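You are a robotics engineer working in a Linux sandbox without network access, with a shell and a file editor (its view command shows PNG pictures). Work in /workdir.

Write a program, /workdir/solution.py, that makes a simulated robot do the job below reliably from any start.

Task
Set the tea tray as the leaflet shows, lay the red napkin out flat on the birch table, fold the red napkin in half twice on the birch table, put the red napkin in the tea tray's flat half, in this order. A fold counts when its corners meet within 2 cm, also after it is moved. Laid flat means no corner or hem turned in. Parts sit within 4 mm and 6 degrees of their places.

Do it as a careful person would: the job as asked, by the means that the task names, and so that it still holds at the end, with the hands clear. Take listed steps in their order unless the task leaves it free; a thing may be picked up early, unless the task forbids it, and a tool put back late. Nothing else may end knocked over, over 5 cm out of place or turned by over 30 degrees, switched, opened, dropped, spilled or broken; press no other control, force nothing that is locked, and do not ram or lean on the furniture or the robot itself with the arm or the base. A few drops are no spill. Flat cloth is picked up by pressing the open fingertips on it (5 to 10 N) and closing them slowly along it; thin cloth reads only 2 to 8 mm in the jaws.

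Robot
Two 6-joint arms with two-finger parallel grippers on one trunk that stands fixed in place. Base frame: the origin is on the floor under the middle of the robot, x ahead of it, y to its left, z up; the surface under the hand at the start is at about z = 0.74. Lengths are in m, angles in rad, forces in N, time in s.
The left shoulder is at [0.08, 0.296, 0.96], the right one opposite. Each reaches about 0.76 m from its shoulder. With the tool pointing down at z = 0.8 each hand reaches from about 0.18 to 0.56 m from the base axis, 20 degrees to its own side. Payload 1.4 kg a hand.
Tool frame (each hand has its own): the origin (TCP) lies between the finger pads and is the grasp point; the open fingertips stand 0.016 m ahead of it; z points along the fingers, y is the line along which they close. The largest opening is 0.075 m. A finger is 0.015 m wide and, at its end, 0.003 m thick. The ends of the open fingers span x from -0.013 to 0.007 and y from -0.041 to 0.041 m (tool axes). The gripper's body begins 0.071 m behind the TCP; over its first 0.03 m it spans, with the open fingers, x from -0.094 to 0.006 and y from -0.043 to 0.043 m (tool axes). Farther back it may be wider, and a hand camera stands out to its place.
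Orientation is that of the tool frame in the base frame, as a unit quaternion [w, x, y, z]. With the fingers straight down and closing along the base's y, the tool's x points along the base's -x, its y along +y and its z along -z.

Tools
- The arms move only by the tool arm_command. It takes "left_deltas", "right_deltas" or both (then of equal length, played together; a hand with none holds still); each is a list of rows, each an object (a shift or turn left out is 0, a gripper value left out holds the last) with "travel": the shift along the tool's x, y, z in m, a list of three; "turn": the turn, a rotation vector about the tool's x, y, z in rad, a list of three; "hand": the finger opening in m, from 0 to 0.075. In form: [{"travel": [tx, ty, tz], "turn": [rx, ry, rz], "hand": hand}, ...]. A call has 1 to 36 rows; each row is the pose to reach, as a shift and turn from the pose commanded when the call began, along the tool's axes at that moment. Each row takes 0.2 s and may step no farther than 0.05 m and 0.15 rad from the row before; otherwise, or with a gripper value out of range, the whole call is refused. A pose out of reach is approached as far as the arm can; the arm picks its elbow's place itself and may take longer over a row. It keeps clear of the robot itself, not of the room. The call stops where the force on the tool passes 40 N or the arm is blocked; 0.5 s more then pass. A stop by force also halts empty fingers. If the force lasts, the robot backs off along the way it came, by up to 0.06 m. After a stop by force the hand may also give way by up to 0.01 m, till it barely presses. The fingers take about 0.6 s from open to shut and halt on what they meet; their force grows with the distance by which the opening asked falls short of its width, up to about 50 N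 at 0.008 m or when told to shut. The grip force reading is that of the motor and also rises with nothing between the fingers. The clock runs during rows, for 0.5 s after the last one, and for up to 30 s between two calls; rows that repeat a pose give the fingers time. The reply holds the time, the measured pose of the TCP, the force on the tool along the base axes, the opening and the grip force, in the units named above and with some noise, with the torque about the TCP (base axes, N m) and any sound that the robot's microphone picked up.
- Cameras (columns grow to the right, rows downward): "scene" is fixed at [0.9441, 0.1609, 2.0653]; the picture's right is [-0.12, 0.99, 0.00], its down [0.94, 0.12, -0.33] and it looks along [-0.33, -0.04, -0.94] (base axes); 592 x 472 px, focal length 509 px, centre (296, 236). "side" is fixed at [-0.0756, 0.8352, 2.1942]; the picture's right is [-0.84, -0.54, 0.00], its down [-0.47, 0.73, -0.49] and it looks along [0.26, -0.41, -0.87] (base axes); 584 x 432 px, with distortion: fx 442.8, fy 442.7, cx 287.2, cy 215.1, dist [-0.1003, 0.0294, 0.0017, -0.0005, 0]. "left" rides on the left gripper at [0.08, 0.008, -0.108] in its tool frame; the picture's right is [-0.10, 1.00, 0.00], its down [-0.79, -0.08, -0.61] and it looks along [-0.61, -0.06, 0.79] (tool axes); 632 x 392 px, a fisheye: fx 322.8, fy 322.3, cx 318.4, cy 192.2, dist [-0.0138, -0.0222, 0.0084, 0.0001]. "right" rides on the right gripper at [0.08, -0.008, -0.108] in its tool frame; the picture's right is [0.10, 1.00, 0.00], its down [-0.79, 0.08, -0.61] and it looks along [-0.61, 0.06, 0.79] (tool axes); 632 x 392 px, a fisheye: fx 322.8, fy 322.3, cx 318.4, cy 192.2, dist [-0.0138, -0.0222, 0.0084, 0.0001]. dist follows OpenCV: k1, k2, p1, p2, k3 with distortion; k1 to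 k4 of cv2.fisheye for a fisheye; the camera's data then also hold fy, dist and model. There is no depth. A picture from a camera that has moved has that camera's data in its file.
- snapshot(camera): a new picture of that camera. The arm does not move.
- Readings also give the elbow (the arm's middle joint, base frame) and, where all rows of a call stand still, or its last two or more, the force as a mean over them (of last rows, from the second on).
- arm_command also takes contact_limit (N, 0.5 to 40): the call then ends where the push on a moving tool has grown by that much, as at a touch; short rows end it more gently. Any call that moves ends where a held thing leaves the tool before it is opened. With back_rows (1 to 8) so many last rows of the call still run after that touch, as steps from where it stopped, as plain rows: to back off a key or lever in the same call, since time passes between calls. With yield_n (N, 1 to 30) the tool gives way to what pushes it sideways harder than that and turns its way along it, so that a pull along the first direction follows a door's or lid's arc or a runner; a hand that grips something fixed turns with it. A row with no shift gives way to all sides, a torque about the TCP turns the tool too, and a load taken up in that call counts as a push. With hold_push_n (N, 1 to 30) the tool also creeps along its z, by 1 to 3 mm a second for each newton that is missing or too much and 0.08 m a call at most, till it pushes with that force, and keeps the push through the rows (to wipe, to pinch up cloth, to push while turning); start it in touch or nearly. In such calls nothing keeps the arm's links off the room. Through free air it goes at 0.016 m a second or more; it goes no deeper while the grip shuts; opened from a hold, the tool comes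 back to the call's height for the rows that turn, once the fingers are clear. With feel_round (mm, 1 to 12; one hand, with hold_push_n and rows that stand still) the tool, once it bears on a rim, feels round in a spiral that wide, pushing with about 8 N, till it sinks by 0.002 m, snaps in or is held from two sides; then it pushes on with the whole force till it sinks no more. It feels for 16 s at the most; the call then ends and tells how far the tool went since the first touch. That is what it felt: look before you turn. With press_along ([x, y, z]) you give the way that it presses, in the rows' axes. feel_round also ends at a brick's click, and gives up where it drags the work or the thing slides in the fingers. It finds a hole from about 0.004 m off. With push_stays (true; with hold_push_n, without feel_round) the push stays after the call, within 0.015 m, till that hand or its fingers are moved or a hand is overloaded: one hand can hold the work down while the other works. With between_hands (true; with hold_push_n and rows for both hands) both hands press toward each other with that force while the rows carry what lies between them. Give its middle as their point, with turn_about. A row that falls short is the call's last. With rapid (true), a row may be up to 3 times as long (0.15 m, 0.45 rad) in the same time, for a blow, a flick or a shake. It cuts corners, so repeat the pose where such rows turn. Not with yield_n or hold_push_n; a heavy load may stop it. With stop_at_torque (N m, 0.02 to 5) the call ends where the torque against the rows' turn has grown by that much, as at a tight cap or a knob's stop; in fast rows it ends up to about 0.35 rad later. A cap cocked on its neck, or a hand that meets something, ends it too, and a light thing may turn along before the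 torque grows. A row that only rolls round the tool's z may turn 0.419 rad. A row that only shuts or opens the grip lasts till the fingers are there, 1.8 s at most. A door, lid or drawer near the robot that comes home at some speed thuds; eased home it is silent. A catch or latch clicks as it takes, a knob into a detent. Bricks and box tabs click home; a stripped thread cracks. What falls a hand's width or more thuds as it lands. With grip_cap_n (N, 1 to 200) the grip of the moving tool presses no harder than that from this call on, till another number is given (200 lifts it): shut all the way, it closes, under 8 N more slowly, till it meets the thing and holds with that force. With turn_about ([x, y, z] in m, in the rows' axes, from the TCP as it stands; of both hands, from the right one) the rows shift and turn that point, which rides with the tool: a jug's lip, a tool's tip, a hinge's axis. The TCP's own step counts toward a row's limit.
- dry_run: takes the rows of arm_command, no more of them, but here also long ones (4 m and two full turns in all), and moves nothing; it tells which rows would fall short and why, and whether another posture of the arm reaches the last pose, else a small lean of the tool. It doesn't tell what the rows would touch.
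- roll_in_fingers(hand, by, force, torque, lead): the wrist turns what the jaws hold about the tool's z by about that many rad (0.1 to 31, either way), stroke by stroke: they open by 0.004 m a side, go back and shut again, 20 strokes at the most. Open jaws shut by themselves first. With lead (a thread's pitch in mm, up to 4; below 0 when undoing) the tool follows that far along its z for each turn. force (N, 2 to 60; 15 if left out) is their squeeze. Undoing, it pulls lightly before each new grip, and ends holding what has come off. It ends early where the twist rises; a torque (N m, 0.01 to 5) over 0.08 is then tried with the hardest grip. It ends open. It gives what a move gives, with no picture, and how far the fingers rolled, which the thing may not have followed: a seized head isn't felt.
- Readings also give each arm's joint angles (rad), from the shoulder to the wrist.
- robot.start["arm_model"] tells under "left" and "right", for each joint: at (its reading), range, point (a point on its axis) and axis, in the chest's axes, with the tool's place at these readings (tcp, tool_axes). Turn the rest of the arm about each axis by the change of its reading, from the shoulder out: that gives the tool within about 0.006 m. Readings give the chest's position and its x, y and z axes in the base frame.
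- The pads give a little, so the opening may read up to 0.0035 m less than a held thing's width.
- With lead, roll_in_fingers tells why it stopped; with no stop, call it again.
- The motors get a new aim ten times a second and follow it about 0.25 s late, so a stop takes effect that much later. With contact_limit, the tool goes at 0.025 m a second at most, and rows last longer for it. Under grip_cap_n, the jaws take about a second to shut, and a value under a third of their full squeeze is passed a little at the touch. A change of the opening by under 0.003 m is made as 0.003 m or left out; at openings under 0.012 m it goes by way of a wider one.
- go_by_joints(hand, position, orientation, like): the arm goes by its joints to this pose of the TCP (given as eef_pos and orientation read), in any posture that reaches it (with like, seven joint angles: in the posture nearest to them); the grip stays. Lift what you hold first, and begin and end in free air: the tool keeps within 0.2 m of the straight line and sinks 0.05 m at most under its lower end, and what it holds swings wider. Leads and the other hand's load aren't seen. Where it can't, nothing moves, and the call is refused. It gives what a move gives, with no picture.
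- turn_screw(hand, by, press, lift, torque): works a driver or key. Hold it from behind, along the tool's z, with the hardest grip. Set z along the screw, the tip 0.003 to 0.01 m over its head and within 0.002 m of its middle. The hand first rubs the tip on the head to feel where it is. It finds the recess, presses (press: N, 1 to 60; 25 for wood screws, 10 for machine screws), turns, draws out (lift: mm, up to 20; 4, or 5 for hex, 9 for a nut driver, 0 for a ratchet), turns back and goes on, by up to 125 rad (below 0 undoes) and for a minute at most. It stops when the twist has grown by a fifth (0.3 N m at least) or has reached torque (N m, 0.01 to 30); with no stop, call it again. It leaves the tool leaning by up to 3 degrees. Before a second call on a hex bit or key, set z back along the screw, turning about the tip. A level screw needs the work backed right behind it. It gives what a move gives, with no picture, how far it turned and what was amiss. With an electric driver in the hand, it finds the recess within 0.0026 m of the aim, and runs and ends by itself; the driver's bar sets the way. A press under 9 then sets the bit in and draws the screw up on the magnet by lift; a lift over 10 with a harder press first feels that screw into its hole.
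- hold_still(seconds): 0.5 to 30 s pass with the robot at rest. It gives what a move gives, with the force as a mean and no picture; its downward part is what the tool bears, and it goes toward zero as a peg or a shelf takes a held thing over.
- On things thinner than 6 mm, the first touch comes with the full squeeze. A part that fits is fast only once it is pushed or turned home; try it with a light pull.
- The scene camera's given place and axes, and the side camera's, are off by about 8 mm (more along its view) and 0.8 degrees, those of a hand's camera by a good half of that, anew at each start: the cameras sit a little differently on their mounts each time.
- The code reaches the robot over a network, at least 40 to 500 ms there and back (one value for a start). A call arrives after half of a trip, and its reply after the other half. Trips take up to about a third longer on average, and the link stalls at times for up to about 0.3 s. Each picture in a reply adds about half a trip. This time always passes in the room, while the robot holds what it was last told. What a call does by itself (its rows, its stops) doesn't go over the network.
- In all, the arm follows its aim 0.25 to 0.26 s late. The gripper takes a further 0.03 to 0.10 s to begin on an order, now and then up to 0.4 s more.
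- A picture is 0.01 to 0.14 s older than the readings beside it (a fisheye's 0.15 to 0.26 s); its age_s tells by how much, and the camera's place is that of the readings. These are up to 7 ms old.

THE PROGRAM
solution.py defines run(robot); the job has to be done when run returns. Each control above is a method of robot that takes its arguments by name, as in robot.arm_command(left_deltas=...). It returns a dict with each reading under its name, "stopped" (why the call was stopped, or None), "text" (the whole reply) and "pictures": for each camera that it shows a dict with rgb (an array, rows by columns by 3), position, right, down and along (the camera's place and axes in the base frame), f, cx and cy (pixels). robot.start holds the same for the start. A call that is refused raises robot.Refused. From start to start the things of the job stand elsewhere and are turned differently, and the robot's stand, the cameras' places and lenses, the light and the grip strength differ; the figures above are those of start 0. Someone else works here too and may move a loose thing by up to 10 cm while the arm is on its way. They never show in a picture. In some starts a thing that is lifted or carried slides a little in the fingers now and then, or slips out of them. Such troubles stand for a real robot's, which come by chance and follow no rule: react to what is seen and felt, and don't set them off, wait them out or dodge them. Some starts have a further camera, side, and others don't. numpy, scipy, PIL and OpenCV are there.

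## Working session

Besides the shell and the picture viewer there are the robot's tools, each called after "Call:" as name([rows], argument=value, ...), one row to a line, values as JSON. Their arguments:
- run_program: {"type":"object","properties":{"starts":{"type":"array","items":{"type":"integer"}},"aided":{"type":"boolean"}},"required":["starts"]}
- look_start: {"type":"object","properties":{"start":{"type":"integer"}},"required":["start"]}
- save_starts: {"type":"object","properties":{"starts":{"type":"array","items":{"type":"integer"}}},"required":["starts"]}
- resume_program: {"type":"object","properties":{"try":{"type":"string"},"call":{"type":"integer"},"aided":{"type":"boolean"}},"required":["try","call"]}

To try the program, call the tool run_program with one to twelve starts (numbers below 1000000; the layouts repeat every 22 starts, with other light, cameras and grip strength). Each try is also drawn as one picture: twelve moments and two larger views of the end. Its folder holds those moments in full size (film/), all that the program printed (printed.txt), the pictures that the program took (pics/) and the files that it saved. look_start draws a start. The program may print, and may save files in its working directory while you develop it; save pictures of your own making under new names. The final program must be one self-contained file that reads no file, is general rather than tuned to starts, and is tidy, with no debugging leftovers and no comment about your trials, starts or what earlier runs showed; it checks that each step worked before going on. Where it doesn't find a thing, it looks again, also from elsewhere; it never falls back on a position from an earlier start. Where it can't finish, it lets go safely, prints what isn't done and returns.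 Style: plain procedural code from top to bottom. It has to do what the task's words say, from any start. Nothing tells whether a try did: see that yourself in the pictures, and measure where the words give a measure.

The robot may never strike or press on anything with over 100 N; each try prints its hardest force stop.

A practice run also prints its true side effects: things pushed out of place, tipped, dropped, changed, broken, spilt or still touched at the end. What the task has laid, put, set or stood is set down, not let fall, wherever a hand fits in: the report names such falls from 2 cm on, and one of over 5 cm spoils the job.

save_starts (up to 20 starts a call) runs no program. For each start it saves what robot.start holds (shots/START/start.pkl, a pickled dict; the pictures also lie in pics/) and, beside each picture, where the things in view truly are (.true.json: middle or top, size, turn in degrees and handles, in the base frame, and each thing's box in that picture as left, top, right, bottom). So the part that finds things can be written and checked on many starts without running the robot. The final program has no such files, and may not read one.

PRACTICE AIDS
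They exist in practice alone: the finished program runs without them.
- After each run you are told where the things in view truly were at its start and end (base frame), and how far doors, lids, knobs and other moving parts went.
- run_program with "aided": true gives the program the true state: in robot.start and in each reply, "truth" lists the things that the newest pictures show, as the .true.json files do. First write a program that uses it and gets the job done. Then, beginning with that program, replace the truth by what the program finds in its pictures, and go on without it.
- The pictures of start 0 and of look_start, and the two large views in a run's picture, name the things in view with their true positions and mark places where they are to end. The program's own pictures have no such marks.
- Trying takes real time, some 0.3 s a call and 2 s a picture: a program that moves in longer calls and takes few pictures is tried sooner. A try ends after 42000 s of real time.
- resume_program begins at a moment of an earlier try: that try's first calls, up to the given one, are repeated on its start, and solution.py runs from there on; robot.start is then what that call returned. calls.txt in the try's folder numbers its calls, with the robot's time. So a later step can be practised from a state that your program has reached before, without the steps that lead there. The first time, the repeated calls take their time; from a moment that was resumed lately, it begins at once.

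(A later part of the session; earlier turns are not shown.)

```bash
cd /workdir && cat src/z_run.py && cat exp/p4.py
```

```text
# ---------------------------------------------------------------- the job

STEPS = ("set the tea tray", "lay the napkin flat", "fold it in half", "fold it in half again", "put it in the tray")


def is_folded(outline, folds, short, long, bent):
    """Whether an outline is that of the napkin after so many folds: four sides, none too `short`, `long` or `bent`."""
    corners = four_corners(outline)
    spare = np.sort(np.linalg.norm(sides_of(corners), axis=1)) - np.array([0.5, 0.5, 1 / folds, 1 / folds]) * SIDE
    return -short < spare.min() and spare.max() < long and np.abs(beyond(corners, outline)).max() < bent


def is_in_tray(w, outline):
    ahead, aside = turned(outline - w["places"]["tray"][:2], -w["places"]["tray"][2]).T
    return max(np.abs(ahead).max() - TRAY_INSIDE[0], aside.max() - INSERT_EDGE, -aside.min() - TRAY_INSIDE[1]) < 0.012


def open_half(w, red, outline):
    """Lay the halved napkin out again by the corners of its top layer. False if they couldn't be taken."""
    near, far = np.roll(four_corners(outline), -creased_side(w, outline), 0)[2:]
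    along, best = unit(far - near), (-1.5, None)
    for inset, askew in product((0.045, 0.07, 0.095), np.array([-45, 0, 45, 90]) * DEG):
        spots = np.array([near + 0.045 * along, far - inset * along]) + 0.04 * turned(along, np.pi / 2)
        mark, routes = plan_lay(w, spots, [bearing(along) + askew] * 2)
        best = max(best, (mark - 8 * inset, routes), key=lambda plan: plan[0])
    print("  open", round(best[0], 2), best[1] and describe(best[1]))  #DBG
    return bool(best[1]) and lay_by_hem(w, red, best[1])


def open_again(w, red, outline):
    """Undo folds that came out badly, by the top layer on the side away from the last crease."""
    for tries in range(4):
        area, middle = area_of(outline) / SIDE ** 2, outline.mean(0)
        if area > 0.65 or area > 0.4 and tries < 2 and open_half(w, red, outline):
            return
        corner = outline[np.argmax(unit(outline - middle) @ turned(w["trail"], np.pi / 4))]
        if (area <= 0.4 or tries > 1) and shake_out(w, red, (middle + corner) / 2):
            return
        red, outline = see_folded(w)


def fold_once(w):
    """Lay the napkin flat and fold it in half. Returns its map and its outline."""
    for leeway in np.linspace(1, 2, 5):
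        w["steps done"] = 1
        red, outline = lay_flat(w)
        w["steps done"] = 2
        if first_fold(w, red, outline):
            red, outline = see_folded(w)
            tell(w, "fold1", outline)  #DBG
            if is_folded(outline, 1, 0.028 * leeway, 0.02 * leeway, 0.0115 * leeway):
                w["steps done"] = 3
                return red, outline
            print("BAD first fold")  #DBG
            open_again(w, red, outline)
    raise RuntimeError("the napkin could not be folded in half")


def fold_again(w, red, outline):
    """Fold the halved napkin across. Returns its map and its outline."""
    inset = HEM_INSET
    for _ in range(5):
        inset += 0.004 * second_fold(w, red, outline, inset)
        red, outline = see_folded(w)
        tell(w, "fold2", outline)  #DBG
        if not is_folded(outline, 1, 0.04, 0.02, 0.02):
            break
    return red, outline


def fold_twice(w):
    """Lay the napkin flat and fold it in half twice."""
    for last in (False, False, True):
        red, outline = fold_again(w, *fold_once(w))
        if is_folded(outline, 2, 0.025, 0.02, 0.016):
            w["steps done"] = 4
            return
        print("BAD second fold")  #DBG
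        if not last:
            open_again(w, red, outline)
    raise RuntimeError("the napkin could not be folded a second time")


def check_tray(w):
    """Look at the tray again, and at the uppermost parts in it."""
    place, share = search_tray(take(w, w["fixed"][0]), w["places"]["tray"])
    print("  tray", place - w["places"]["tray"], share)  #DBG
    if share > 0.5 and np.linalg.norm(place - w["places"]["tray"]) > 0.015:
        move_tray(w, place)
    covered = [part.get("on") for part in PARTS.values()]
    doubtful = [name for name in PARTS if name not in covered]
    for target in calibration_poses(w)["left"][4:]:
        if doubtful and travel(w, "left", target):
            view, parts = look(w, "left"), w["parts"]
            doubtful = [name for name in doubtful if not see_seated(dict(w, parts=dict(parts)), view, name)]
    park(w)
    if doubtful:
        print("Not done: the " + " and the ".join(doubtful) + " no longer seem to sit right in the tray.")


def put_in_tray(w):
    red, outline = see_folded(w)
    for _ in range(4):
        draw_into_tray(w, red, outline)
        red, outline = see_folded(w)
        tell(w, "tray", outline)  #DBG
        if not is_folded(outline, 2, 0.06, 0.04, 0.03):
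            raise RuntimeError("the napkin came unfolded on its way to the tray")
        if is_in_tray(w, outline):
            return
    raise RuntimeError("the napkin could not be brought into the tray's flat half")


def empty_hands(w):
    """Set down whatever the hands hold, and take them out of the way."""
    settle(w)
    for hand in HANDS:
        if hand in w["held"]:
            put_aside(w, hand)
        elif has_cloth(w, hand):
            here = aim(w, hand)
            move(w, hand, shifted(here, (TABLE_Z + 0.02 - tip_of(here)[2]) * UP), speed=0.05, contact_limit=8)
            withdraw(w, [hand])
    park(w)


def run(robot):
    w = make_world(robot)
    try:
        set_tray(w, calibrate(w))
        fold_twice(w)
        check_tray(w)
        put_in_tray(w)
    except Exception as trouble:
        traceback.print_exc(file=sys.stdout)  #DBG
        print(f"Stopped: {trouble}. Not done: {', '.join(STEPS[w['steps done']:])}.")
        try:
            empty_hands(w)
        except robot.Refused as refusal:
            print(f"The hands could not be taken out of the way: {refusal}")
def begin(robot):
    w=make_world(robot); views=calibrate(w)
    for n in PARTS:
        t=robot.truth.get(n)
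        if t: w['parts'][n]=pose(np.array(t['centre'])-UP*height(n)/2+np.r_[w['places']['table'][:2]-robot.truth['birch table']['top'][:2],0])
    return w
def run(robot):
    w=begin(robot)
    if start_number()%4==0:
        if first_fold(w,*lay_flat(w)):
            red,outline=see_folded(w); tell(w,'fold1',outline); print('BAD forced'); open_again(w,red,outline)
    fold_twice(w)
    put_in_tray(w)
```

```bash
cd /workdir && cat src/h_fold.py
```

```text
# ---------------------------------------------------------------- folding

BITE = 0.018                               # a pleat reaches this far up between the fingers
HANG = SIDE / 2 - BITE                     # how far the hems hang below the fingertips
HEM_INSET = 0.011                          # a fold's crease is pinched this far from its end
RIDGE = 0.061                              # for the second fold, the first crease's middle is lifted this high
DRAG = 0.016                               # and drawn this far away from the hems;
RIDGE_INSET = 0.039                        # the ridge is taken this far from them,
RIDGE_OPENING = 0.068                      # from this opening,
RIDGE_SLOPE = 18 * DEG                     # where it falls by this much
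RIDGE_BITE = 0.038                         # and reaches this far up between the fingers
TWO_LAYERS = 0.0017                        # a pleat of two layers reads thicker than this,
WHOLE_RIDGE = (0.0023, 0.006)              # and their ridge between these
SPREAD = 0.006                             # the hands part by this much to keep the ridge taut


def lifted_to(far):
    """Steps that lift cloth by its crease till it hangs free, and carry it to `far` from where it is to end."""
    high = HANG + 0.035
    return [(0, 0, 0.4 * high), (0, 0, 0.8 * high)] + [(share, share * far, high) for share in (0.25, 0.5, 0.75, 1)]


def first_fold_places(w):
    """Ways to lay the first fold: the crease is drawn toward the robot's left, and some way on so that no hem stays
    rolled under. Each is (worth, the crease's middle, the direction across it, steps)."""
    descent = np.array([(1, 1, 1), (1, 0.76, 0.84), (1, 0.5, 0.58), (1, 0.25, 0.28), (1, 0.09, 0.06), (1, 0, 0)])
    places = []
    for ahead, aside, across in grid((0.08, 0.02), (0.09, 0.03), (15 * DEG, 15 * DEG)) + (0.16, -0.25, -60 * DEG):
        middle = table_spot(w, ahead, aside)
        things, edges = free_room(w, rim_of(middle + 0.04 * toward(across), across, (SIDE / 4 + 0.04, SIDE / 2)))
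        if things > 0.005 and edges > -0.07:
            line = {"left": middle - (SIDE / 4 - 0.011) * toward(across),
                    "right": middle + (SIDE / 4 - RIDGE_INSET) * toward(across)}
            _, _, marks, faults = ridge_grips(w, line)
            worth = 1.5 * np.max(np.where(marks > 0, marks, -1) - faults)
            worth += 0.5 * aside - 5 * max(0, 0.025 - things) - 3 * max(0, 0.01 - edges)
            places += [(worth + 6 * far, middle - (SIDE / 4 - BITE) * toward(across), across,
                        lifted_to(far) + list(descent * (1, far, HANG))) for far in (0.2, 0.24)]
    return places


def crease_frame(middle, across, level=0.0, tip_over=0.0):
    """The frame of a held crease: x across it, y along it to the left hand; `tip_over` points the fingers back."""
    return pose(np.r_[middle, TABLE_Z + level], rot(across * UP) @ rot((0, tip_over, 0)))


def frame_of(line):
    return crease_frame((line["left"] + line["right"]) / 2, bearing(line["left"] - line["right"]) - np.pi / 2)


def ridge_grips(w, line):
    """Each hand's ways to take the second crease, leaning away from the other; the right one then swings to bring the
    ridge level. Returns the poses that take it, those that hold it (in its frame), and each pair's mark and fault."""
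    reach, taking, holding, faults = np.linalg.norm(line["left"] - line["right"]) / 2, {}, {}, []
    for hand, side, shares, spread in (("left", 1, [0], 0), ("right", -1, [1, 0.5, 0], SPREAD)):
        ways = [(lean * DEG, share, flip) for lean in (20, 25, 30, 35, 40, 44, 48) for share in shares for flip in (1, -1)]
        before, holding[hand] = (np.array([fingertips((0, side * (reach + held * spread)), -side * flip * np.pi / 2,
                                                      flip * (lean - held * share * RIDGE_SLOPE), -TABLE_Z)
                                           for lean, share, flip in ways]) for held in (0, 1))
        taking[hand] = frame_of(line) @ before
        faults.append([0.5 * abs(lean - 40 * DEG) + shares[0] - share for lean, share, _ in ways])
    marks = [np.minimum.outer(*(pose_marks(w, hand, taking[hand]) for hand in HANDS)), apart_marks(w, taking),
             apart_marks(w, {hand: frame_of(line) @ holding[hand] for hand in HANDS})]
    return taking, holding, np.min(marks, 0), np.add.outer(*faults)


def second_fold_ways(w, first):
    """Ways to carry the second crease from its `first` frame: it is drawn up over the table's near edge, which sweeps
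    all four layers back. Each is a worth and the frames on the way."""
    ways, start = [], bearing(first[:2, 0])
    for ahead, aside, across in grid((0.03, 0.015), (0.06, 0.03), (15 * DEG, 15 * DEG)) + (0.15, -0.24, 15 * DEG):
        crease = table_spot(w, ahead, aside)
        things, edges = free_room(w, rim_of(crease - (SIDE / 4 - BITE) * toward(across), across, (SIDE / 4, SIDE / 4)))
        behind = min(0.045 + SIDE / 4 * np.sin(across), table_spot(w, 0, aside)[0] - PLATE[0] - 0.022)
        far = (ahead + behind) / np.cos(across)
        if things > 0.01 and behind > 0.02 + SIDE / 4 * np.sin(across):
            worth = 2 * aside - across - 10 * max(0, 0.005 - edges) - 5 * max(0, 0.04 - things)
            corner = crease + turned((0.01, 0.055), across)
            worth += np.clip(taking_mark(w, {"left": corner}, across + 135 * DEG), -1.5, 0.4)
            steps = lifted_to(far) + [(1, far, HANG - 0.03), (1, far / 2 + 0.01, HANG / 2), (1, 0.02, 0.028), (1, 0, 0.008)]
            for hanging, lying in np.array([(10, 10), (25, 10), (40, 10), (25, 25), (40, 25), (-5, -5)]) * DEG:
                frames = [crease_frame(first[:2, 3] + share * (crease - first[:2, 3]) - back * toward(across),
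                                       start + share * wrapped(across - start), up,
                                       share * lying + back / far * (hanging - lying)) for share, back, up in steps]
                ways.append((worth - 0.5 * abs(lying - 10 * DEG) - 0.2 * abs(hanging - lying), np.array(frames)))
    return sorted(ways, key=lambda way: -way[0])


def middle_line(middles, first, inset):
    """The hands' spots on the line from the middle of a side to the middle of the opposite one."""
    left, right = middles[first], middles[first - 2]
    along = unit(left - right)
    return {"left": left - inset[0] * along, "right": right + inset[1] * along}


def trail_of(route):
    """The direction in which cloth trails at the end of a route."""
    return unit(tip_of(route[-2])[:2] - tip_of(route[-1])[:2])


def lay_crease(w, routes, lag=0):
    """Bring a held crease down to the table with both halves trailing."""
    carry(w, routes, 0.1, lag)
    w["trail"] = trail_of(routes["left"])
    shot(w, "laid", HANDS)  #DBG


def smooth_top(w):
    """Stroke the top layer taut from where the left hand holds the crease, since it tends to lie in a wave there."""
    spots = tip_of(hand_pose(w, "left"))[:2] + np.outer((0.085, 0.12), turned(w["trail"], -10 * DEG))
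    mark, routes = plan_slide(w, {"right": spots})
    print("  smooth", round(mark, 2), describe(routes))  #DBG
    start, end = (shifted(frame, 0.002 * UP) for frame in routes["right"])
    if mark > -0.5 and go_high(w, {"right": poised(w, "right", start)}, STROKE):
        move(w, "right", shifted(start, 0.011 * UP), speed=0.04)
        settle(w, ["right"])
        press(w, {"right": start}, 3)
        shot(w, "smooth", ["right"])  #DBG
        move(w, "right", shifted(aim(w, "right"), (end - start)[:3, 3]), speed=0.03, rest=2)
        shot(w, "smooth", ["right"]); print("  slid", np.round((hand_pose(w, "right") - start)[:3, 3] * 1000), np.round((end - start)[:3, 3] * 1000))  #DBG
        withdraw(w, ["right"], STROKE)


def plan_first_fold(w, middles):
    """The best way to fold the napkin by two of its hems' middles, twisting it only if need be: a mark and the routes."""
    places, best = first_fold_places(w), (0, None)
    for stiffness, first in product((12, 3), range(4)):
        spots = middle_line(middles, first, (HEM_INSET, HEM_INSET))
        along, fault = spots["left"] - spots["right"], int(stiffness < 12)
        closing, reach = bearing(along) - np.pi / 2, np.linalg.norm(along) / 2
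        choices = [(worth - fault, crease_spots(middle, across, reach), {hand: across for hand in HANDS},
                    wrapped(across - closing), toward(across), tipped(across, 35 * DEG), steps)
                   for worth, middle, across, steps in places if worth - fault + 1 > best[0]]
        plan = plan_carry(w, spots, {hand: closing for hand in HANDS}, choices, (30, 30, stiffness, 2))
        best = max(best, plan, key=lambda plan: plan[0])
    return best


def make_handy(w, red, outline):
    """Slide and turn the flat napkin to where it is easiest to fold."""
    middle, square = table_spot(w, SIDE / 2 + 0.012, MIDDLE + 0.045), toward(np.arange(4) * np.pi / 2) * SIDE / 2
    angle = max(w["places"]["table"][2] + np.array([0, 8, 14]) * DEG,
                key=lambda angle: plan_first_fold(w, middle + turned(square, angle))[0])
    shift_napkin(w, red, outline, middle, wrapped(angle - bearing(sides_of(four_corners(outline))[0]), np.pi / 2))


def first_fold(w, red, outline):
    """Fold the flat napkin by the middles of two opposite hems. True if it was lifted."""
    for _ in range(3):
        mark, routes = plan_first_fold(w, side_middles(outline))
        print("  fold", round(mark, 2), routes and describe(routes))  #DBG
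        if routes:
            taken = take_cloth(w, red, routes, 8, smooth=True, eased=True)
            if taken:
                lay_crease(w, routes, 0.012)
                let_down(w, ["right"])
                if has_cloth(w, "left"):
                    smooth_top(w)
                let_down(w, ["left"])
            return taken
        make_handy(w, red, outline)
        red, outline = see_napkin(w)
        if not is_flat(outline, True):
            break
    return False


def see_folded(w):
    """The map of the folded napkin and its outline, with the corners that hang over the table's near edge filled in."""
    red, outline = see_napkin(w)
    seen = outline[table_coords(w, outline)[:, 0] > 0.006]
    corners = four_corners(seen)
    corners = np.roll(corners, -table_coords(w, corners)[:, 0].argmin(), 0)
    ahead = table_coords(w, corners)[:, 0]
    if len(seen) < len(outline) and (ahead[0] < -0.008 or ahead[1::2].min() < 0.014):
        for index in np.flatnonzero(ahead[1::2] < 0.014) * 2 + 1:
            side = corners[index] - corners[2]
            corners[index] = corners[2] + unit(side) * max(np.linalg.norm(side), SIDE / (1 + (np.linalg.norm(side) < 0.2)))
        corners[0] = corners[1] + corners[3] - corners[2]
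        whole = evenly_spaced(corners[[0, 1, 2, 3, 0]])
        points = np.vstack([seen, whole[table_coords(w, whole)[:, 0] <= 0.006]])
        outline = evenly_spaced(points[np.argsort(bearing(points - points.mean(0)))])
    return red, outline


def creased_side(w, outline):
    """Which side of the folded napkin is the crease that the hands last held."""
    middles = side_middles(outline)
    return np.argmin(unit(middles - middles.mean(0)) @ w["trail"])


def plan_second_fold(w, line):
    """The best way to take the second crease at the hands' spots and to lay it down: a mark and the routes."""
    (taking, holding, grip_marks, faults), best = ridge_grips(w, line), (-np.inf, None)
    for worth, frames in second_fold_ways(w, frame_of(line)):
        if worth + 0.5 <= best[0]:
            break
        poses = {hand: frames @ holding[hand][:, None] for hand in HANDS}
        poses["right"][:, :-2, 2, 3] -= RIDGE_BITE - BITE
        poses["right"][:, -2:, :2, 3] -= (RIDGE_BITE - BITE) * unit(frames[-1, :2, 0])
        marks = [pose_marks(w, hand, poses[hand].reshape(-1, 4, 4)).reshape(-1, len(frames)).min(1) for hand in HANDS]
        marks = np.minimum(np.minimum.outer(*marks), grip_marks)
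        worths = worth + np.where(marks > 0, np.minimum(marks, 0.5), -np.inf) - faults
        picks = np.unravel_index(worths.argmax(), worths.shape)
        routes = {hand: [taking[hand][pick], *poses[hand][pick]] for hand, pick in zip(HANDS, picks)}
        if worths.max() > best[0] and route_mark(w, routes) > 0:
            best = (worths.max(), routes)
    return best


def regrip(w, hand, by):
    """Loosen the fingers round a standing pleat, move them along it and shut them again."""
    set_grip(w, hand, 0.014)
    move(w, hand, shifted(aim(w, hand), by), speed=0.03, rest=1)
    for _ in range(2):
        set_grip(w, hand, 0, 1)
    print("  regrip", opening(w, hand))  #DBG


def take_ridge(w, left, right):
    """Lift the crease with the left hand and close the right one on the ridge; if it doesn't hold both layers, draw the
    ridge up farther and try again. `left` and `right` are the hands' poses on the flat cloth. True if it is held."""
    along, level = unit(tip_of(right) - tip_of(left)), 0.007
    for more in (0, 0.012, 0.024):
        drag = DRAG + more
        move(w, "left", shifted(left, (RIDGE + more / 3) * UP + (0.008 - drag) * along), speed=0.05, rest=2)
        shot(w, "ridge", ["right"])  #DBG
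        ridge = shifted(right, level * UP - (0.008 + drag) * along)
        move(w, "right", shifted(ridge, 0.03 * UP + 0.01 * along), shifted(ridge, 0.004 * UP), speed=0.05)
        shot(w, "astride", ["right"])  #DBG
        set_grip(w, "right", 0.045)
        settle(w, ["right"])
        move(w, "right", ridge, speed=0.03, rest=2)
        for width in (0.022, 0.01, 0, 0):
            play(w, {"right": [ridge]}, {"right": width})
        shot(w, "took", ["right"])  #DBG
        if WHOLE_RIDGE[0] < opening(w, "right") < WHOLE_RIDGE[1] + more / 4:
            return True
        level = 0.007 if has_cloth(w, "right") else 0
        set_grip(w, "right", RIDGE_OPENING, 4)
        move(w, "right", shifted(ridge, 0.04 * UP + 0.02 * along), speed=0.05)
    return False


def second_fold(w, red, outline, inset):
    """Fold the halved napkin across. Fingers pressed on its open side would take up the top layer only, so the left
    hand lifts the middle of the crease, `inset` from it, and the right one takes the ridge that this raises in both layers.

    True if the left hand closed on nothing.
    """
    line = middle_line(side_middles(outline), creased_side(w, outline), (inset, RIDGE_INSET))
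    mark, routes = plan_second_fold(w, line)
    print("  fold", round(mark, 2), routes and describe(routes))  #DBG
    targets = routes and hover(w, {hand: route[0] for hand, route in routes.items()}, red, PINCH, True)
    if not targets:
        return False
    left, right = (targets[hand] for hand in HANDS)
    along = unit(tip_of(right) - tip_of(left))
    move(w, "right", shifted(right, 0.06 * UP + 0.03 * along), speed=0.08, grip=RIDGE_OPENING)
    pressed = pinch(w, {"left": left}, 9)
    for _ in range(2):
        if has_cloth(w, "left") and opening(w, "left") < TWO_LAYERS:
            regrip(w, "left", -0.007 * along - 0.001 * UP)
            left = shifted(left, -0.007 * along)
    if not has_cloth(w, "left"):
        withdraw(w, HANDS)
        return True
    if not take_ridge(w, left, right):
        move(w, "left", shifted(left, 0.01 * UP), speed=0.05)
        unpinch(w, pressed)
        withdraw(w, HANDS)
        return False
    spare = apart(left, targets["left"])[0]
    routes["left"] = [shifted(frame, spare * unit(tip_of(frame) - tip_of(other))) for frame, other in zip(*routes.values())]
    lay_crease(w, routes)
    let_down(w, HANDS)
    return False


# ---------------------------------------------------------------- putting the napkin in the tray

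CORNER_INSET = 0.014                       # the folded napkin is taken this far from its closed corner
INTO_TRAY = [(0, 0, 0.035), (0.3, 0.08, 0.07), (1, 0.27, 0.07), (1, 0.2, 0.07), (1, 0.1, 0.05), (1, 0.03, 0.02), (1, 0, 0)]


def tray_places(w, inward):
    """Ways to draw the folded napkin by its closed corner over the tray's near right corner into the flat half."""
    tray = w["places"]["tray"]
    trail, places = tray[2] - 135 * DEG, []
    for margin in (0.024, 0.031, 0.038, 0.044, 0.05, 0.056):
        corner = apply(on_table(tray), (TRAY_INSIDE[0] - margin, INSERT_EDGE - min(margin, 0.038), 0))[:2]
        for tilt in np.array([0, 15, 23, 30, 36]) * DEG:
            places.append((-20 * margin - 0.3 * tilt, {"left": corner + CORNER_INSET * toward(trail)},
                           {"left": trail + np.pi / 2}, wrapped(trail - inward), toward(trail),
                           tipped(trail + np.pi / 2, tilt), INTO_TRAY))
    return places


def closed_corner(w, corners):
    """Which corner of the twice folded napkin is the middle of the cloth."""
    return np.argmin(unit(corners - corners.mean(0)) @ turned(w["trail"], np.pi / 4))


def plan_to_tray(w, corner, inward):
    """The best way to draw the napkin into the tray by a corner, taken askew only if need be: a mark and the route."""
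    for strictness in (8, 2, 0.5):
        mark, routes = plan_carry(w, {"left": corner + CORNER_INSET * toward(inward)}, {"left": inward + np.pi / 2},
                                  tray_places(w, inward), (strictness, 0, 0.4 * strictness, 0.05), TRAY_FLOOR + 0.005)
        if routes:
            break
    return mark, routes


def draw_into_tray(w, red, outline):
    """Squeeze the folded napkin's closed corner, which holds all four layers, and draw it into the tray."""
    corners = four_corners(outline)
    closed = closed_corner(w, corners)
    mark, routes = plan_to_tray(w, corners[closed], bearing(corners[closed - 2] - corners[closed]))
    print("  to tray", round(mark, 2), routes and describe(routes))  #DBG
    if routes and take_cloth(w, red, routes, 5, OPEN, True):
        shot(w, "taken", ["left"])  #DBG
        carry(w, routes, 0.08)
        shot(w, "laid", ["left"])  #DBG
        withdraw(w, ["left"], 0.035)
```

```bash
cd /workdir && cat t136.py && python3 t136.py 141 142 144 2>&1 | cut -c1-220
```

```text
# per-layer corner offsets (mm) after fold 1, fold 2, tray. cached in corn.pkl
from dv import *
import sys,dv,os
C=pickle.load(open('corn.pkl','rb')) if os.path.exists('corn.pkl') else {}
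A=[]
for d in sum([sorted(glob.glob(f'runs/{r}*')) for r in sys.argv[1].split(',')],[]):
    run=d[5:]
    if run not in C:
        S=[(int(l.split()[1]),l.split()[2],float(l.split()[6])) for l in open(d+'/dbg.txt') if l.startswith('SHOT') and 'sides' in l]; out=[]
        if any(t=='fold1' or t=='fold2' for c,t,o in S):
            for c,t,o in S:
                w=state(run,c); T=alltruth(dv._L[run][0][:40]); n=w['robot'].truth['red napkin']
                p=apply(on_table(w['places']['table'])@inverse(on_table(np.r_[T['birch table']['top'][:2],0])),n['own_corners'])
                out.append((t,o,p,[hand_pose(w,h) for h in HANDS],w.get('trail')))
        C[run]=out; dv._L.clear()
    S=C[run]; tags=[s[0] for s in S]
    if 'fold1' not in tags or 'flat' not in tags: continue
    k=tags.index('fold1'); flat=[s for s in S[:k] if s[0]=='flat'][-1][2]; _,_,p,_,tr=S[k]; al=turned(tr,np.pi/2)
    far=np.argsort(-p[:,:2]@al); o=[]
    for pair in (far[:2],far[2:]): o+=list(pair[np.argsort(flat[pair,0])])   # far-bottom, far-top, near-bottom, near-top
    F=lambda v:' '.join('%3.0f'%x for x in np.ravel(v)*1000)
    B=np.array([tr,al]).T; row=[(p[o[1]]-p[o[0]])[:2]@B,(p[o[3]]-p[o[2]])[:2]@B]
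    s=f'{run[:3]} {run[9:]} {"".join(map(str,o))} F1 far {F(row[0])} near {F(row[1])}'
    for tag in ('fold2','tray'):
        q=[x for x in S if x[0]==tag and x[1]<.42]
        if not q: continue
        _,_,p,_,t2=q[-1]
        if tag=='tray': t2=toward(np.pi)
        B=np.array([turned(t2,np.pi/2),t2]).T; r=[(p[i]-p[o[0]])[:2]@B for i in (o[1],o[3],o[2])]; row+=r
        s+=f' | {tag[:2]} '+' ,'.join(F(x) for x in r)+f' g{cdist(p,p).max()*1000:.0f}'
    if len(row)==8: A.append(row)
    print(s)
pickle.dump(C,open('corn.pkl','wb'))
if A: print('mean',F(np.mean(A,0))); print('std ',F(np.std(A,0)))
141 396 3021 F1 far  -1   3 near  -2  11 | fo  -1  -8 ,  5 -12 ,  8  -3 g15 | tr   2  -4 ,  6 -12 ,  8  -4 g16
141 398 3021 F1 far -13   6 near  -0  11 | fo  -4  -3 , 11 -21 ,  8  -4 g25 | tr   1  -2 , 10 -17 ,  9  -5 g21
141 399 3021 F1 far  -5   5 near  -4  16 | fo   2  -6 ,  1 -12 ,  4   6 g20 | tr   2  -5 , -4 -14 , -2   3 g19
141 400 3021 F1 far  -1   2 near  -1   9 | fo   1  -2 , -3  -2 ,  1   2 g8 | tr   3  -1 , -5  -8 , -2   1 g13
141 401 3021 F1 far  -1   4 near   4   2 | fo   2  -1 , -1   4 , -1   1 g8 | tr   3   0 ,-10  -5 ,-10  -4 g15
141 402 3021 F1 far  -3  -3 near  -2   6 | fo  -2  -4 , -4  -2 , -2   3 g8 | tr   2  -4 , -5  -7 , -3   1 g11
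141 403 0132 F1 far  12  -8 near  -1  -6
141 404 3021 F1 far  -7  -3 near   1   6 | fo  -2  -2 , -7   3 , -2   4 g9 | tr   2  -2 , -8  -0 , -5   3 g12
141 405 3021 F1 far  -7   3 near   4   8 | fo  -1  -8 , -5  -7 , -5  -1 g12 | tr   3  -4 , -5  -9 , -6  -3 g14
141 406 3021 F1 far  -8   2 near   1   0 | fo  -3  -3 ,  4  -7 ,  5 -10 g11 | tr   2  -4 ,  4  -7 ,  2  -5 g9
141 407 3021 F1 far -23  28 near   7  55
mean  -5   2   0   8  -1  -4   0  -6   2  -0   2  -3  -2  -9  -1  -1
std    4   3   3   5   2   2   5   8   4   5   1   2   6   5   6   3
```

```bash
cd /workdir && python3 t136.py 142,144 2>&1 | cut -c1-220; cat t141.py; cat t140.py
```

```text
142 408 3021 F1 far  -8   4 near  -3  10 | fo  -3   3 , -4   6 ,  0   6 g7 | tr  -1   3 ,  0   6 ,  4   5 g7
142 409 3021 F1 far  -9   2 near  -6  13 | fo  -4  -7 ,  5 -15 ,  8   1 g19 | tr  -1  -4 , -1 -19 ,  5  -3 g21
142 410 3021 F1 far   0   4 near  -1   7 | fo   1  -3 , -1   0 ,  7   4 g10 | tr   4  -2 ,  0   2 ,  4   5 g8
142 411 3021 F1 far -19   9 near   2  14 | fo  -7  -2 ,  7 -25 ,  4  -2 g27 | tr   0   0 ,  4 -16 ,  1  -2 g17
142 412 3021 F1 far   0  -1 near  -4   6 | fo   3  -5 , -3   5 ,  4   7 g12 | tr   5  -3 , -1   0 ,  1   5 g9
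142 413 3021 F1 far  -1   6 near   1  10 | fo   2  -1 ,  1  -1 ,  2  -0 g5 | tr   3  -0 ,  1  -6 ,  1  -1 g8
142 414 2310 F1 far   2  -2 near   1   3 | fo  -2  -2 , -1  -2 , -2   1 g3 | tr   1  -2 , -6  -2 , -5   4 g9
142 415 3021 F1 far  20  13 near  17  16 | fo  40   3 , 63 -25 ,-37   2 g104
142 416 3021 F1 far  -4   3 near  -1  10 | fo  98 -73 ,100 -89 , 10   4 g134
142 417 3021 F1 far -19   5 near  -0  14 | fo  -6  -4 ,  1 -13 , -0   1 g14 | tr   1  -3 , -2  -5 , -0   2 g7
142 429 3021 F1 far  -3   2 near   3   7 | fo   3  -4 , -7   4 , -4   6 g15 | tr   8  -2 , -4  -7 , -6   1 g15
144 440 3021 F1 far  -1   3 near  -0  12
144 441 2310 F1 far   1  -2 near  -2  -5 | fo  -3  -2 , -1   5 ,  0   1 g8 | tr   2  -2 ,-10   2 ,-11   4 g14
144 442 3021 F1 far   1   3 near  -0  12 | fo   6  -4 ,  2  -3 ,  6   4 g11 | tr   6  -1 , -1  -8 ,  2   3 g13
144 443 3021 F1 far  -1  -2 near  -1   6 | fo   0  -6 ,  4  -4 ,  7   0 g9 | tr   3  -3 ,  5 -24 ,  6  -5 g26
144 444 3021 F1 far  -2   2 near  -1   9
144 447 3021 F1 far  -5   3 near  -6  12 | fo   1 -12 ,-12  11 , -6  14 g28 | tr   2  -8 ,-14   7 ,-11  11 g23
144 448 3021 F1 far  -5   1 near  -5   8
144 453 3021 F1 far  -4  -1 near  -6  10 | fo   2 -11 , -1  -8 ,  4   0 g14 | tr   2  -4 ,  0  -8 ,  3  -1 g14
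144 455 3021 F1 far   1   1 near   6   8 | fo   9 -27 , 10 -24 , 12  -5 g28 | tr   6 -17 ,  7 -27 ,  6  -7 g29
144 459 2310 F1 far  -1  -5 near  -1  -4 | fo  -2 -11 ,  1  -1 ,  0  -1 g11 | tr   7 -10 , -3  -3 , -3   1 g15
144 460 3021 F1 far  -1  -2 near   2   8 | fo -22   5 ,-19   8 ,  0   3 g23 | tr -13   8 ,-14  10 ,  1   6 g17
mean  -4   1  -1   8  -1  -5  -1  -3   2   2   2  -3  -2  -6  -0   2
std    6   4   3   5   7   7   7  10   4   4   5   5   6  10   5   4
# t141.py RUNS cols scale: first ridge + took picture of each fold 2, cached to ridges.pkl
from dv import *
import sys,dv,os,re
C=pickle.load(open('ridges.pkl','rb')) if os.path.exists('ridges.pkl') else {}
ims=[];L=[]
for d in sum([sorted(glob.glob(f'runs/{r}*')) for r in sys.argv[1].split(',')],[]):
    run=d[5:]
    if run not in C:
        C[run]=[]; lines=open(d+'/dbg.txt').read().split('\n'); cur=None
        if not any(' ridge ' in l for l in lines): continue
        log=None
        for l in lines:
            p=l.split()
            if l.startswith('SHOT') and p[2] in('ridge','took'):
                w=state(run,int(p[1])); log=dv._L[run][0]; v=view_at(w,log,int(p[1])); v={k:(np.uint8(np.clip(x,0,255)) if k=='rgb' else x) for k,x in v.items() if k=='rgb' or np.size(x)<100}
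                cur=cur or dict(shots=[]); cur['shots'].append((p[2],int(p[1]),v,{h:hand_pose(w,h) for h in HANDS},l[l.rfind('w ['):]))
            if l.startswith('FOLD2') and cur:
                cur['gap']=max(map(int,re.findall(r':(\d+)',l))); C[run].append(cur); cur=None
        dv._L.clear()
    for c in C[run]:
        for tag,n,v,P,wd in c['shots'][:2]:
            im=v['rgb'][20:290,136:496].astype(np.float32); ims.append(np.uint8(np.clip(255*(im/np.percentile(im,99.5))**1.0,0,255))); L.append(f'{run[9:]} gap {c["gap"]}' if tag=='ridge' else wd)
pickle.dump(C,open('ridges.pkl','wb'))
sheet(ims,'a',int(sys.argv[2]),float(sys.argv[3]),L)
# t140.py RUN_startK[:n],... scale : fold-2 sequence per case (n-th fold 2): top view of half, ridge, took, hang l/r, top view after
from dv import *
import sys,dv
ims=[];L=[]
def hand(log,c):
    im=list(log[c][2]['pictures'].values())[0]['rgb'][0:330,96:536].astype(np.float32); return cv2.resize(np.uint8(np.clip(255*(im/np.percentile(im,99.5))**1.1,0,255)),(400,300))
def top(run,log,e):
    w=state(run,e); v=view_at(w,log,e); T=v['truth']; tb=w['places']['table']
    p=apply(on_table(tb)@inverse(on_table(np.r_[T['birch table']['top'][:2],0])),T['red napkin']['own_corners'])
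    m=napkin_outline(w,red_map(w,v)).mean(0); res=.001; xs=m[0]+np.arange(.2,-.2,-res)[:400]; ys=m[1]+np.arange(.15,-.15,-res)[:300]
    im=np.clip(top_view(v,v['rgb'],xs,ys,.004),0,255); im=np.uint8(255*(im/255)**1.5).copy()
    for i,q in enumerate(p): cv2.circle(im,(int((ys[0]-q[1])/res),int((xs[0]-q[0])/res)),3,[(0,0,255),(255,255,0),(0,255,255),(0,255,0)][i],-1)
    return np.rot90(im).copy()
for a in sys.argv[1].split(','):
    run,n=(a+':0').split(':')[:2]; log=load(run); S=[(int(l.split()[1]),l.split()[2]) for l in open(f'runs/{run}/dbg.txt') if l.startswith('SHOT')]
    b=[c for c,t in S if t=='fold2'][int(n)]; e=[c for c,t in S if t in('fold1','fold2') and c<b][-1]; S=[(c,t) for c,t in S if e<c<b]
    g=lambda tag,k=0:[c for c,t in S if t==tag][k]
    ims+=[top(run,log,e),hand(log,g('ridge')),hand(log,g('took')),hand(log,g('hang')+1),top(run,log,b)]; L+=[a,'ridge','took','hang r','']
    dv._L.clear()
sheet(ims,'a',5,float(sys.argv[2]),L)
```

```bash
cd /workdir && time python3 t140.py 144_start447,144_start455,144_start460,144_start441 0.95
```

```text
real	0m1.634s
user	0m1.433s
sys	0m0.389s
```

View /workdir/v/a.png

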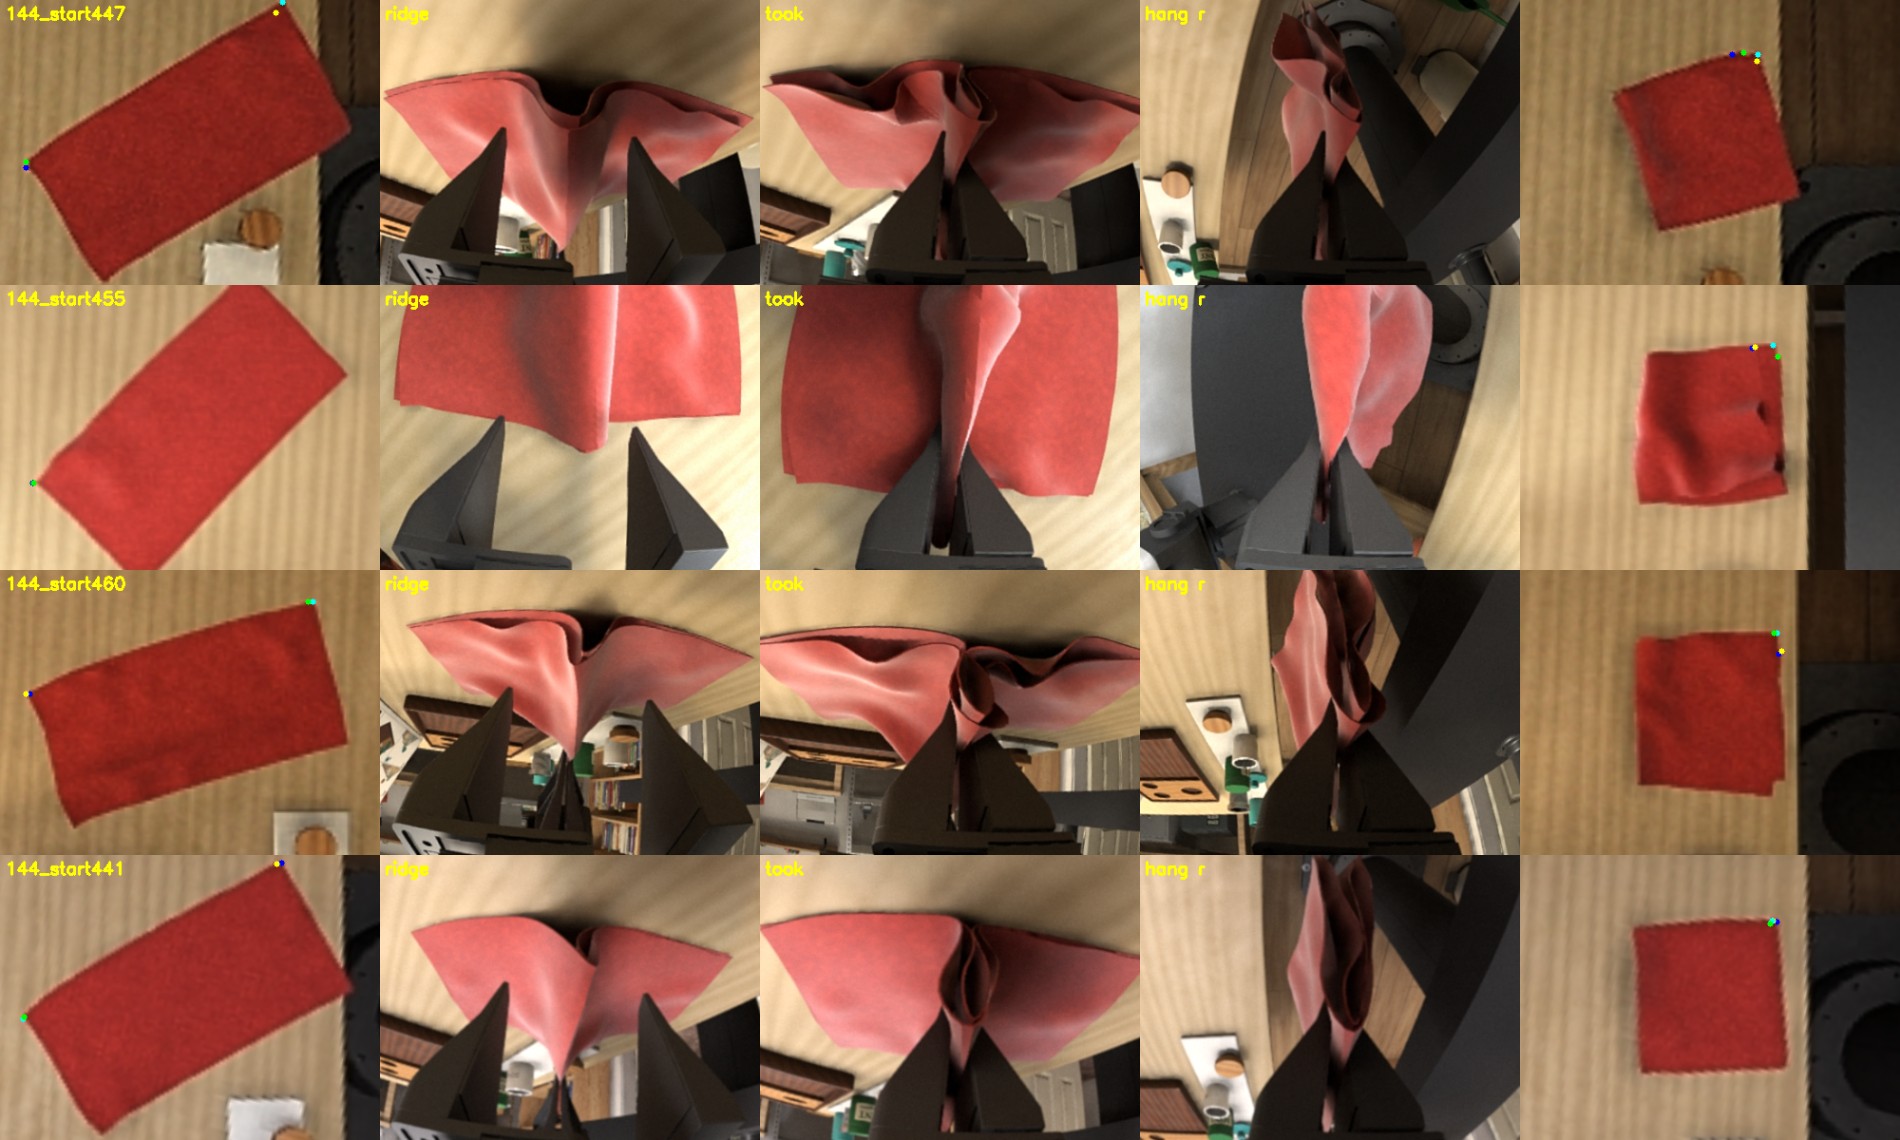

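```bash
cd /workdir && time python3 t141.py 142,144 8 0.66; for d in runs/144_start*; do echo $d $(grep -A14 -E '^FOLD1' $d/dbg.txt | grep -E '^  fold ' | tr '\n' ' ' | cut -c1-200); done
```

```text
runs/144_start440
runs/144_start441 fold -0.08 {'l': [(-60, 48), (-90, 49)], 'r': [(-240, 25), (90, 12)]}
runs/144_start442 fold -0.08 {'l': [(-59, 40), (-90, 41)], 'r': [(-239, 35), (90, 20)]}
runs/144_start443 fold -0.64 {'l': [(-46, 40), (-90, 41)], 'r': [(-226, 25), (90, 19)]}
runs/144_start444
runs/144_start447 fold -1.04 {'l': [(-58, 48), (-75, 49)], 'r': [(-238, 25), (-255, 12)]}
runs/144_start448
runs/144_start453 fold -0.14 {'l': [(-45, 48), (-90, 49)], 'r': [(-45, 30), (-90, 16)]} fold -0.03 {'l': [(-46, 48), (-90, 49)], 'r': [(-46, 30), (-90, 16)]}
runs/144_start455 fold -0.64 {'l': [(-46, 48), (-90, 49)], 'r': [(-46, 20), (-90, 15)]}
runs/144_start459 fold 0.4 {'l': [(-61, 44), (-90, 45)], 'r': [(-241, 35), (90, 20)]}
runs/144_start460 fold 0.48 {'l': [(-74, 40), (-90, 41)], 'r': [(-254, 40), (90, 24)]}
runs/144_start461
real	0m1.287s
user	0m1.125s
sys	0m0.337s
```

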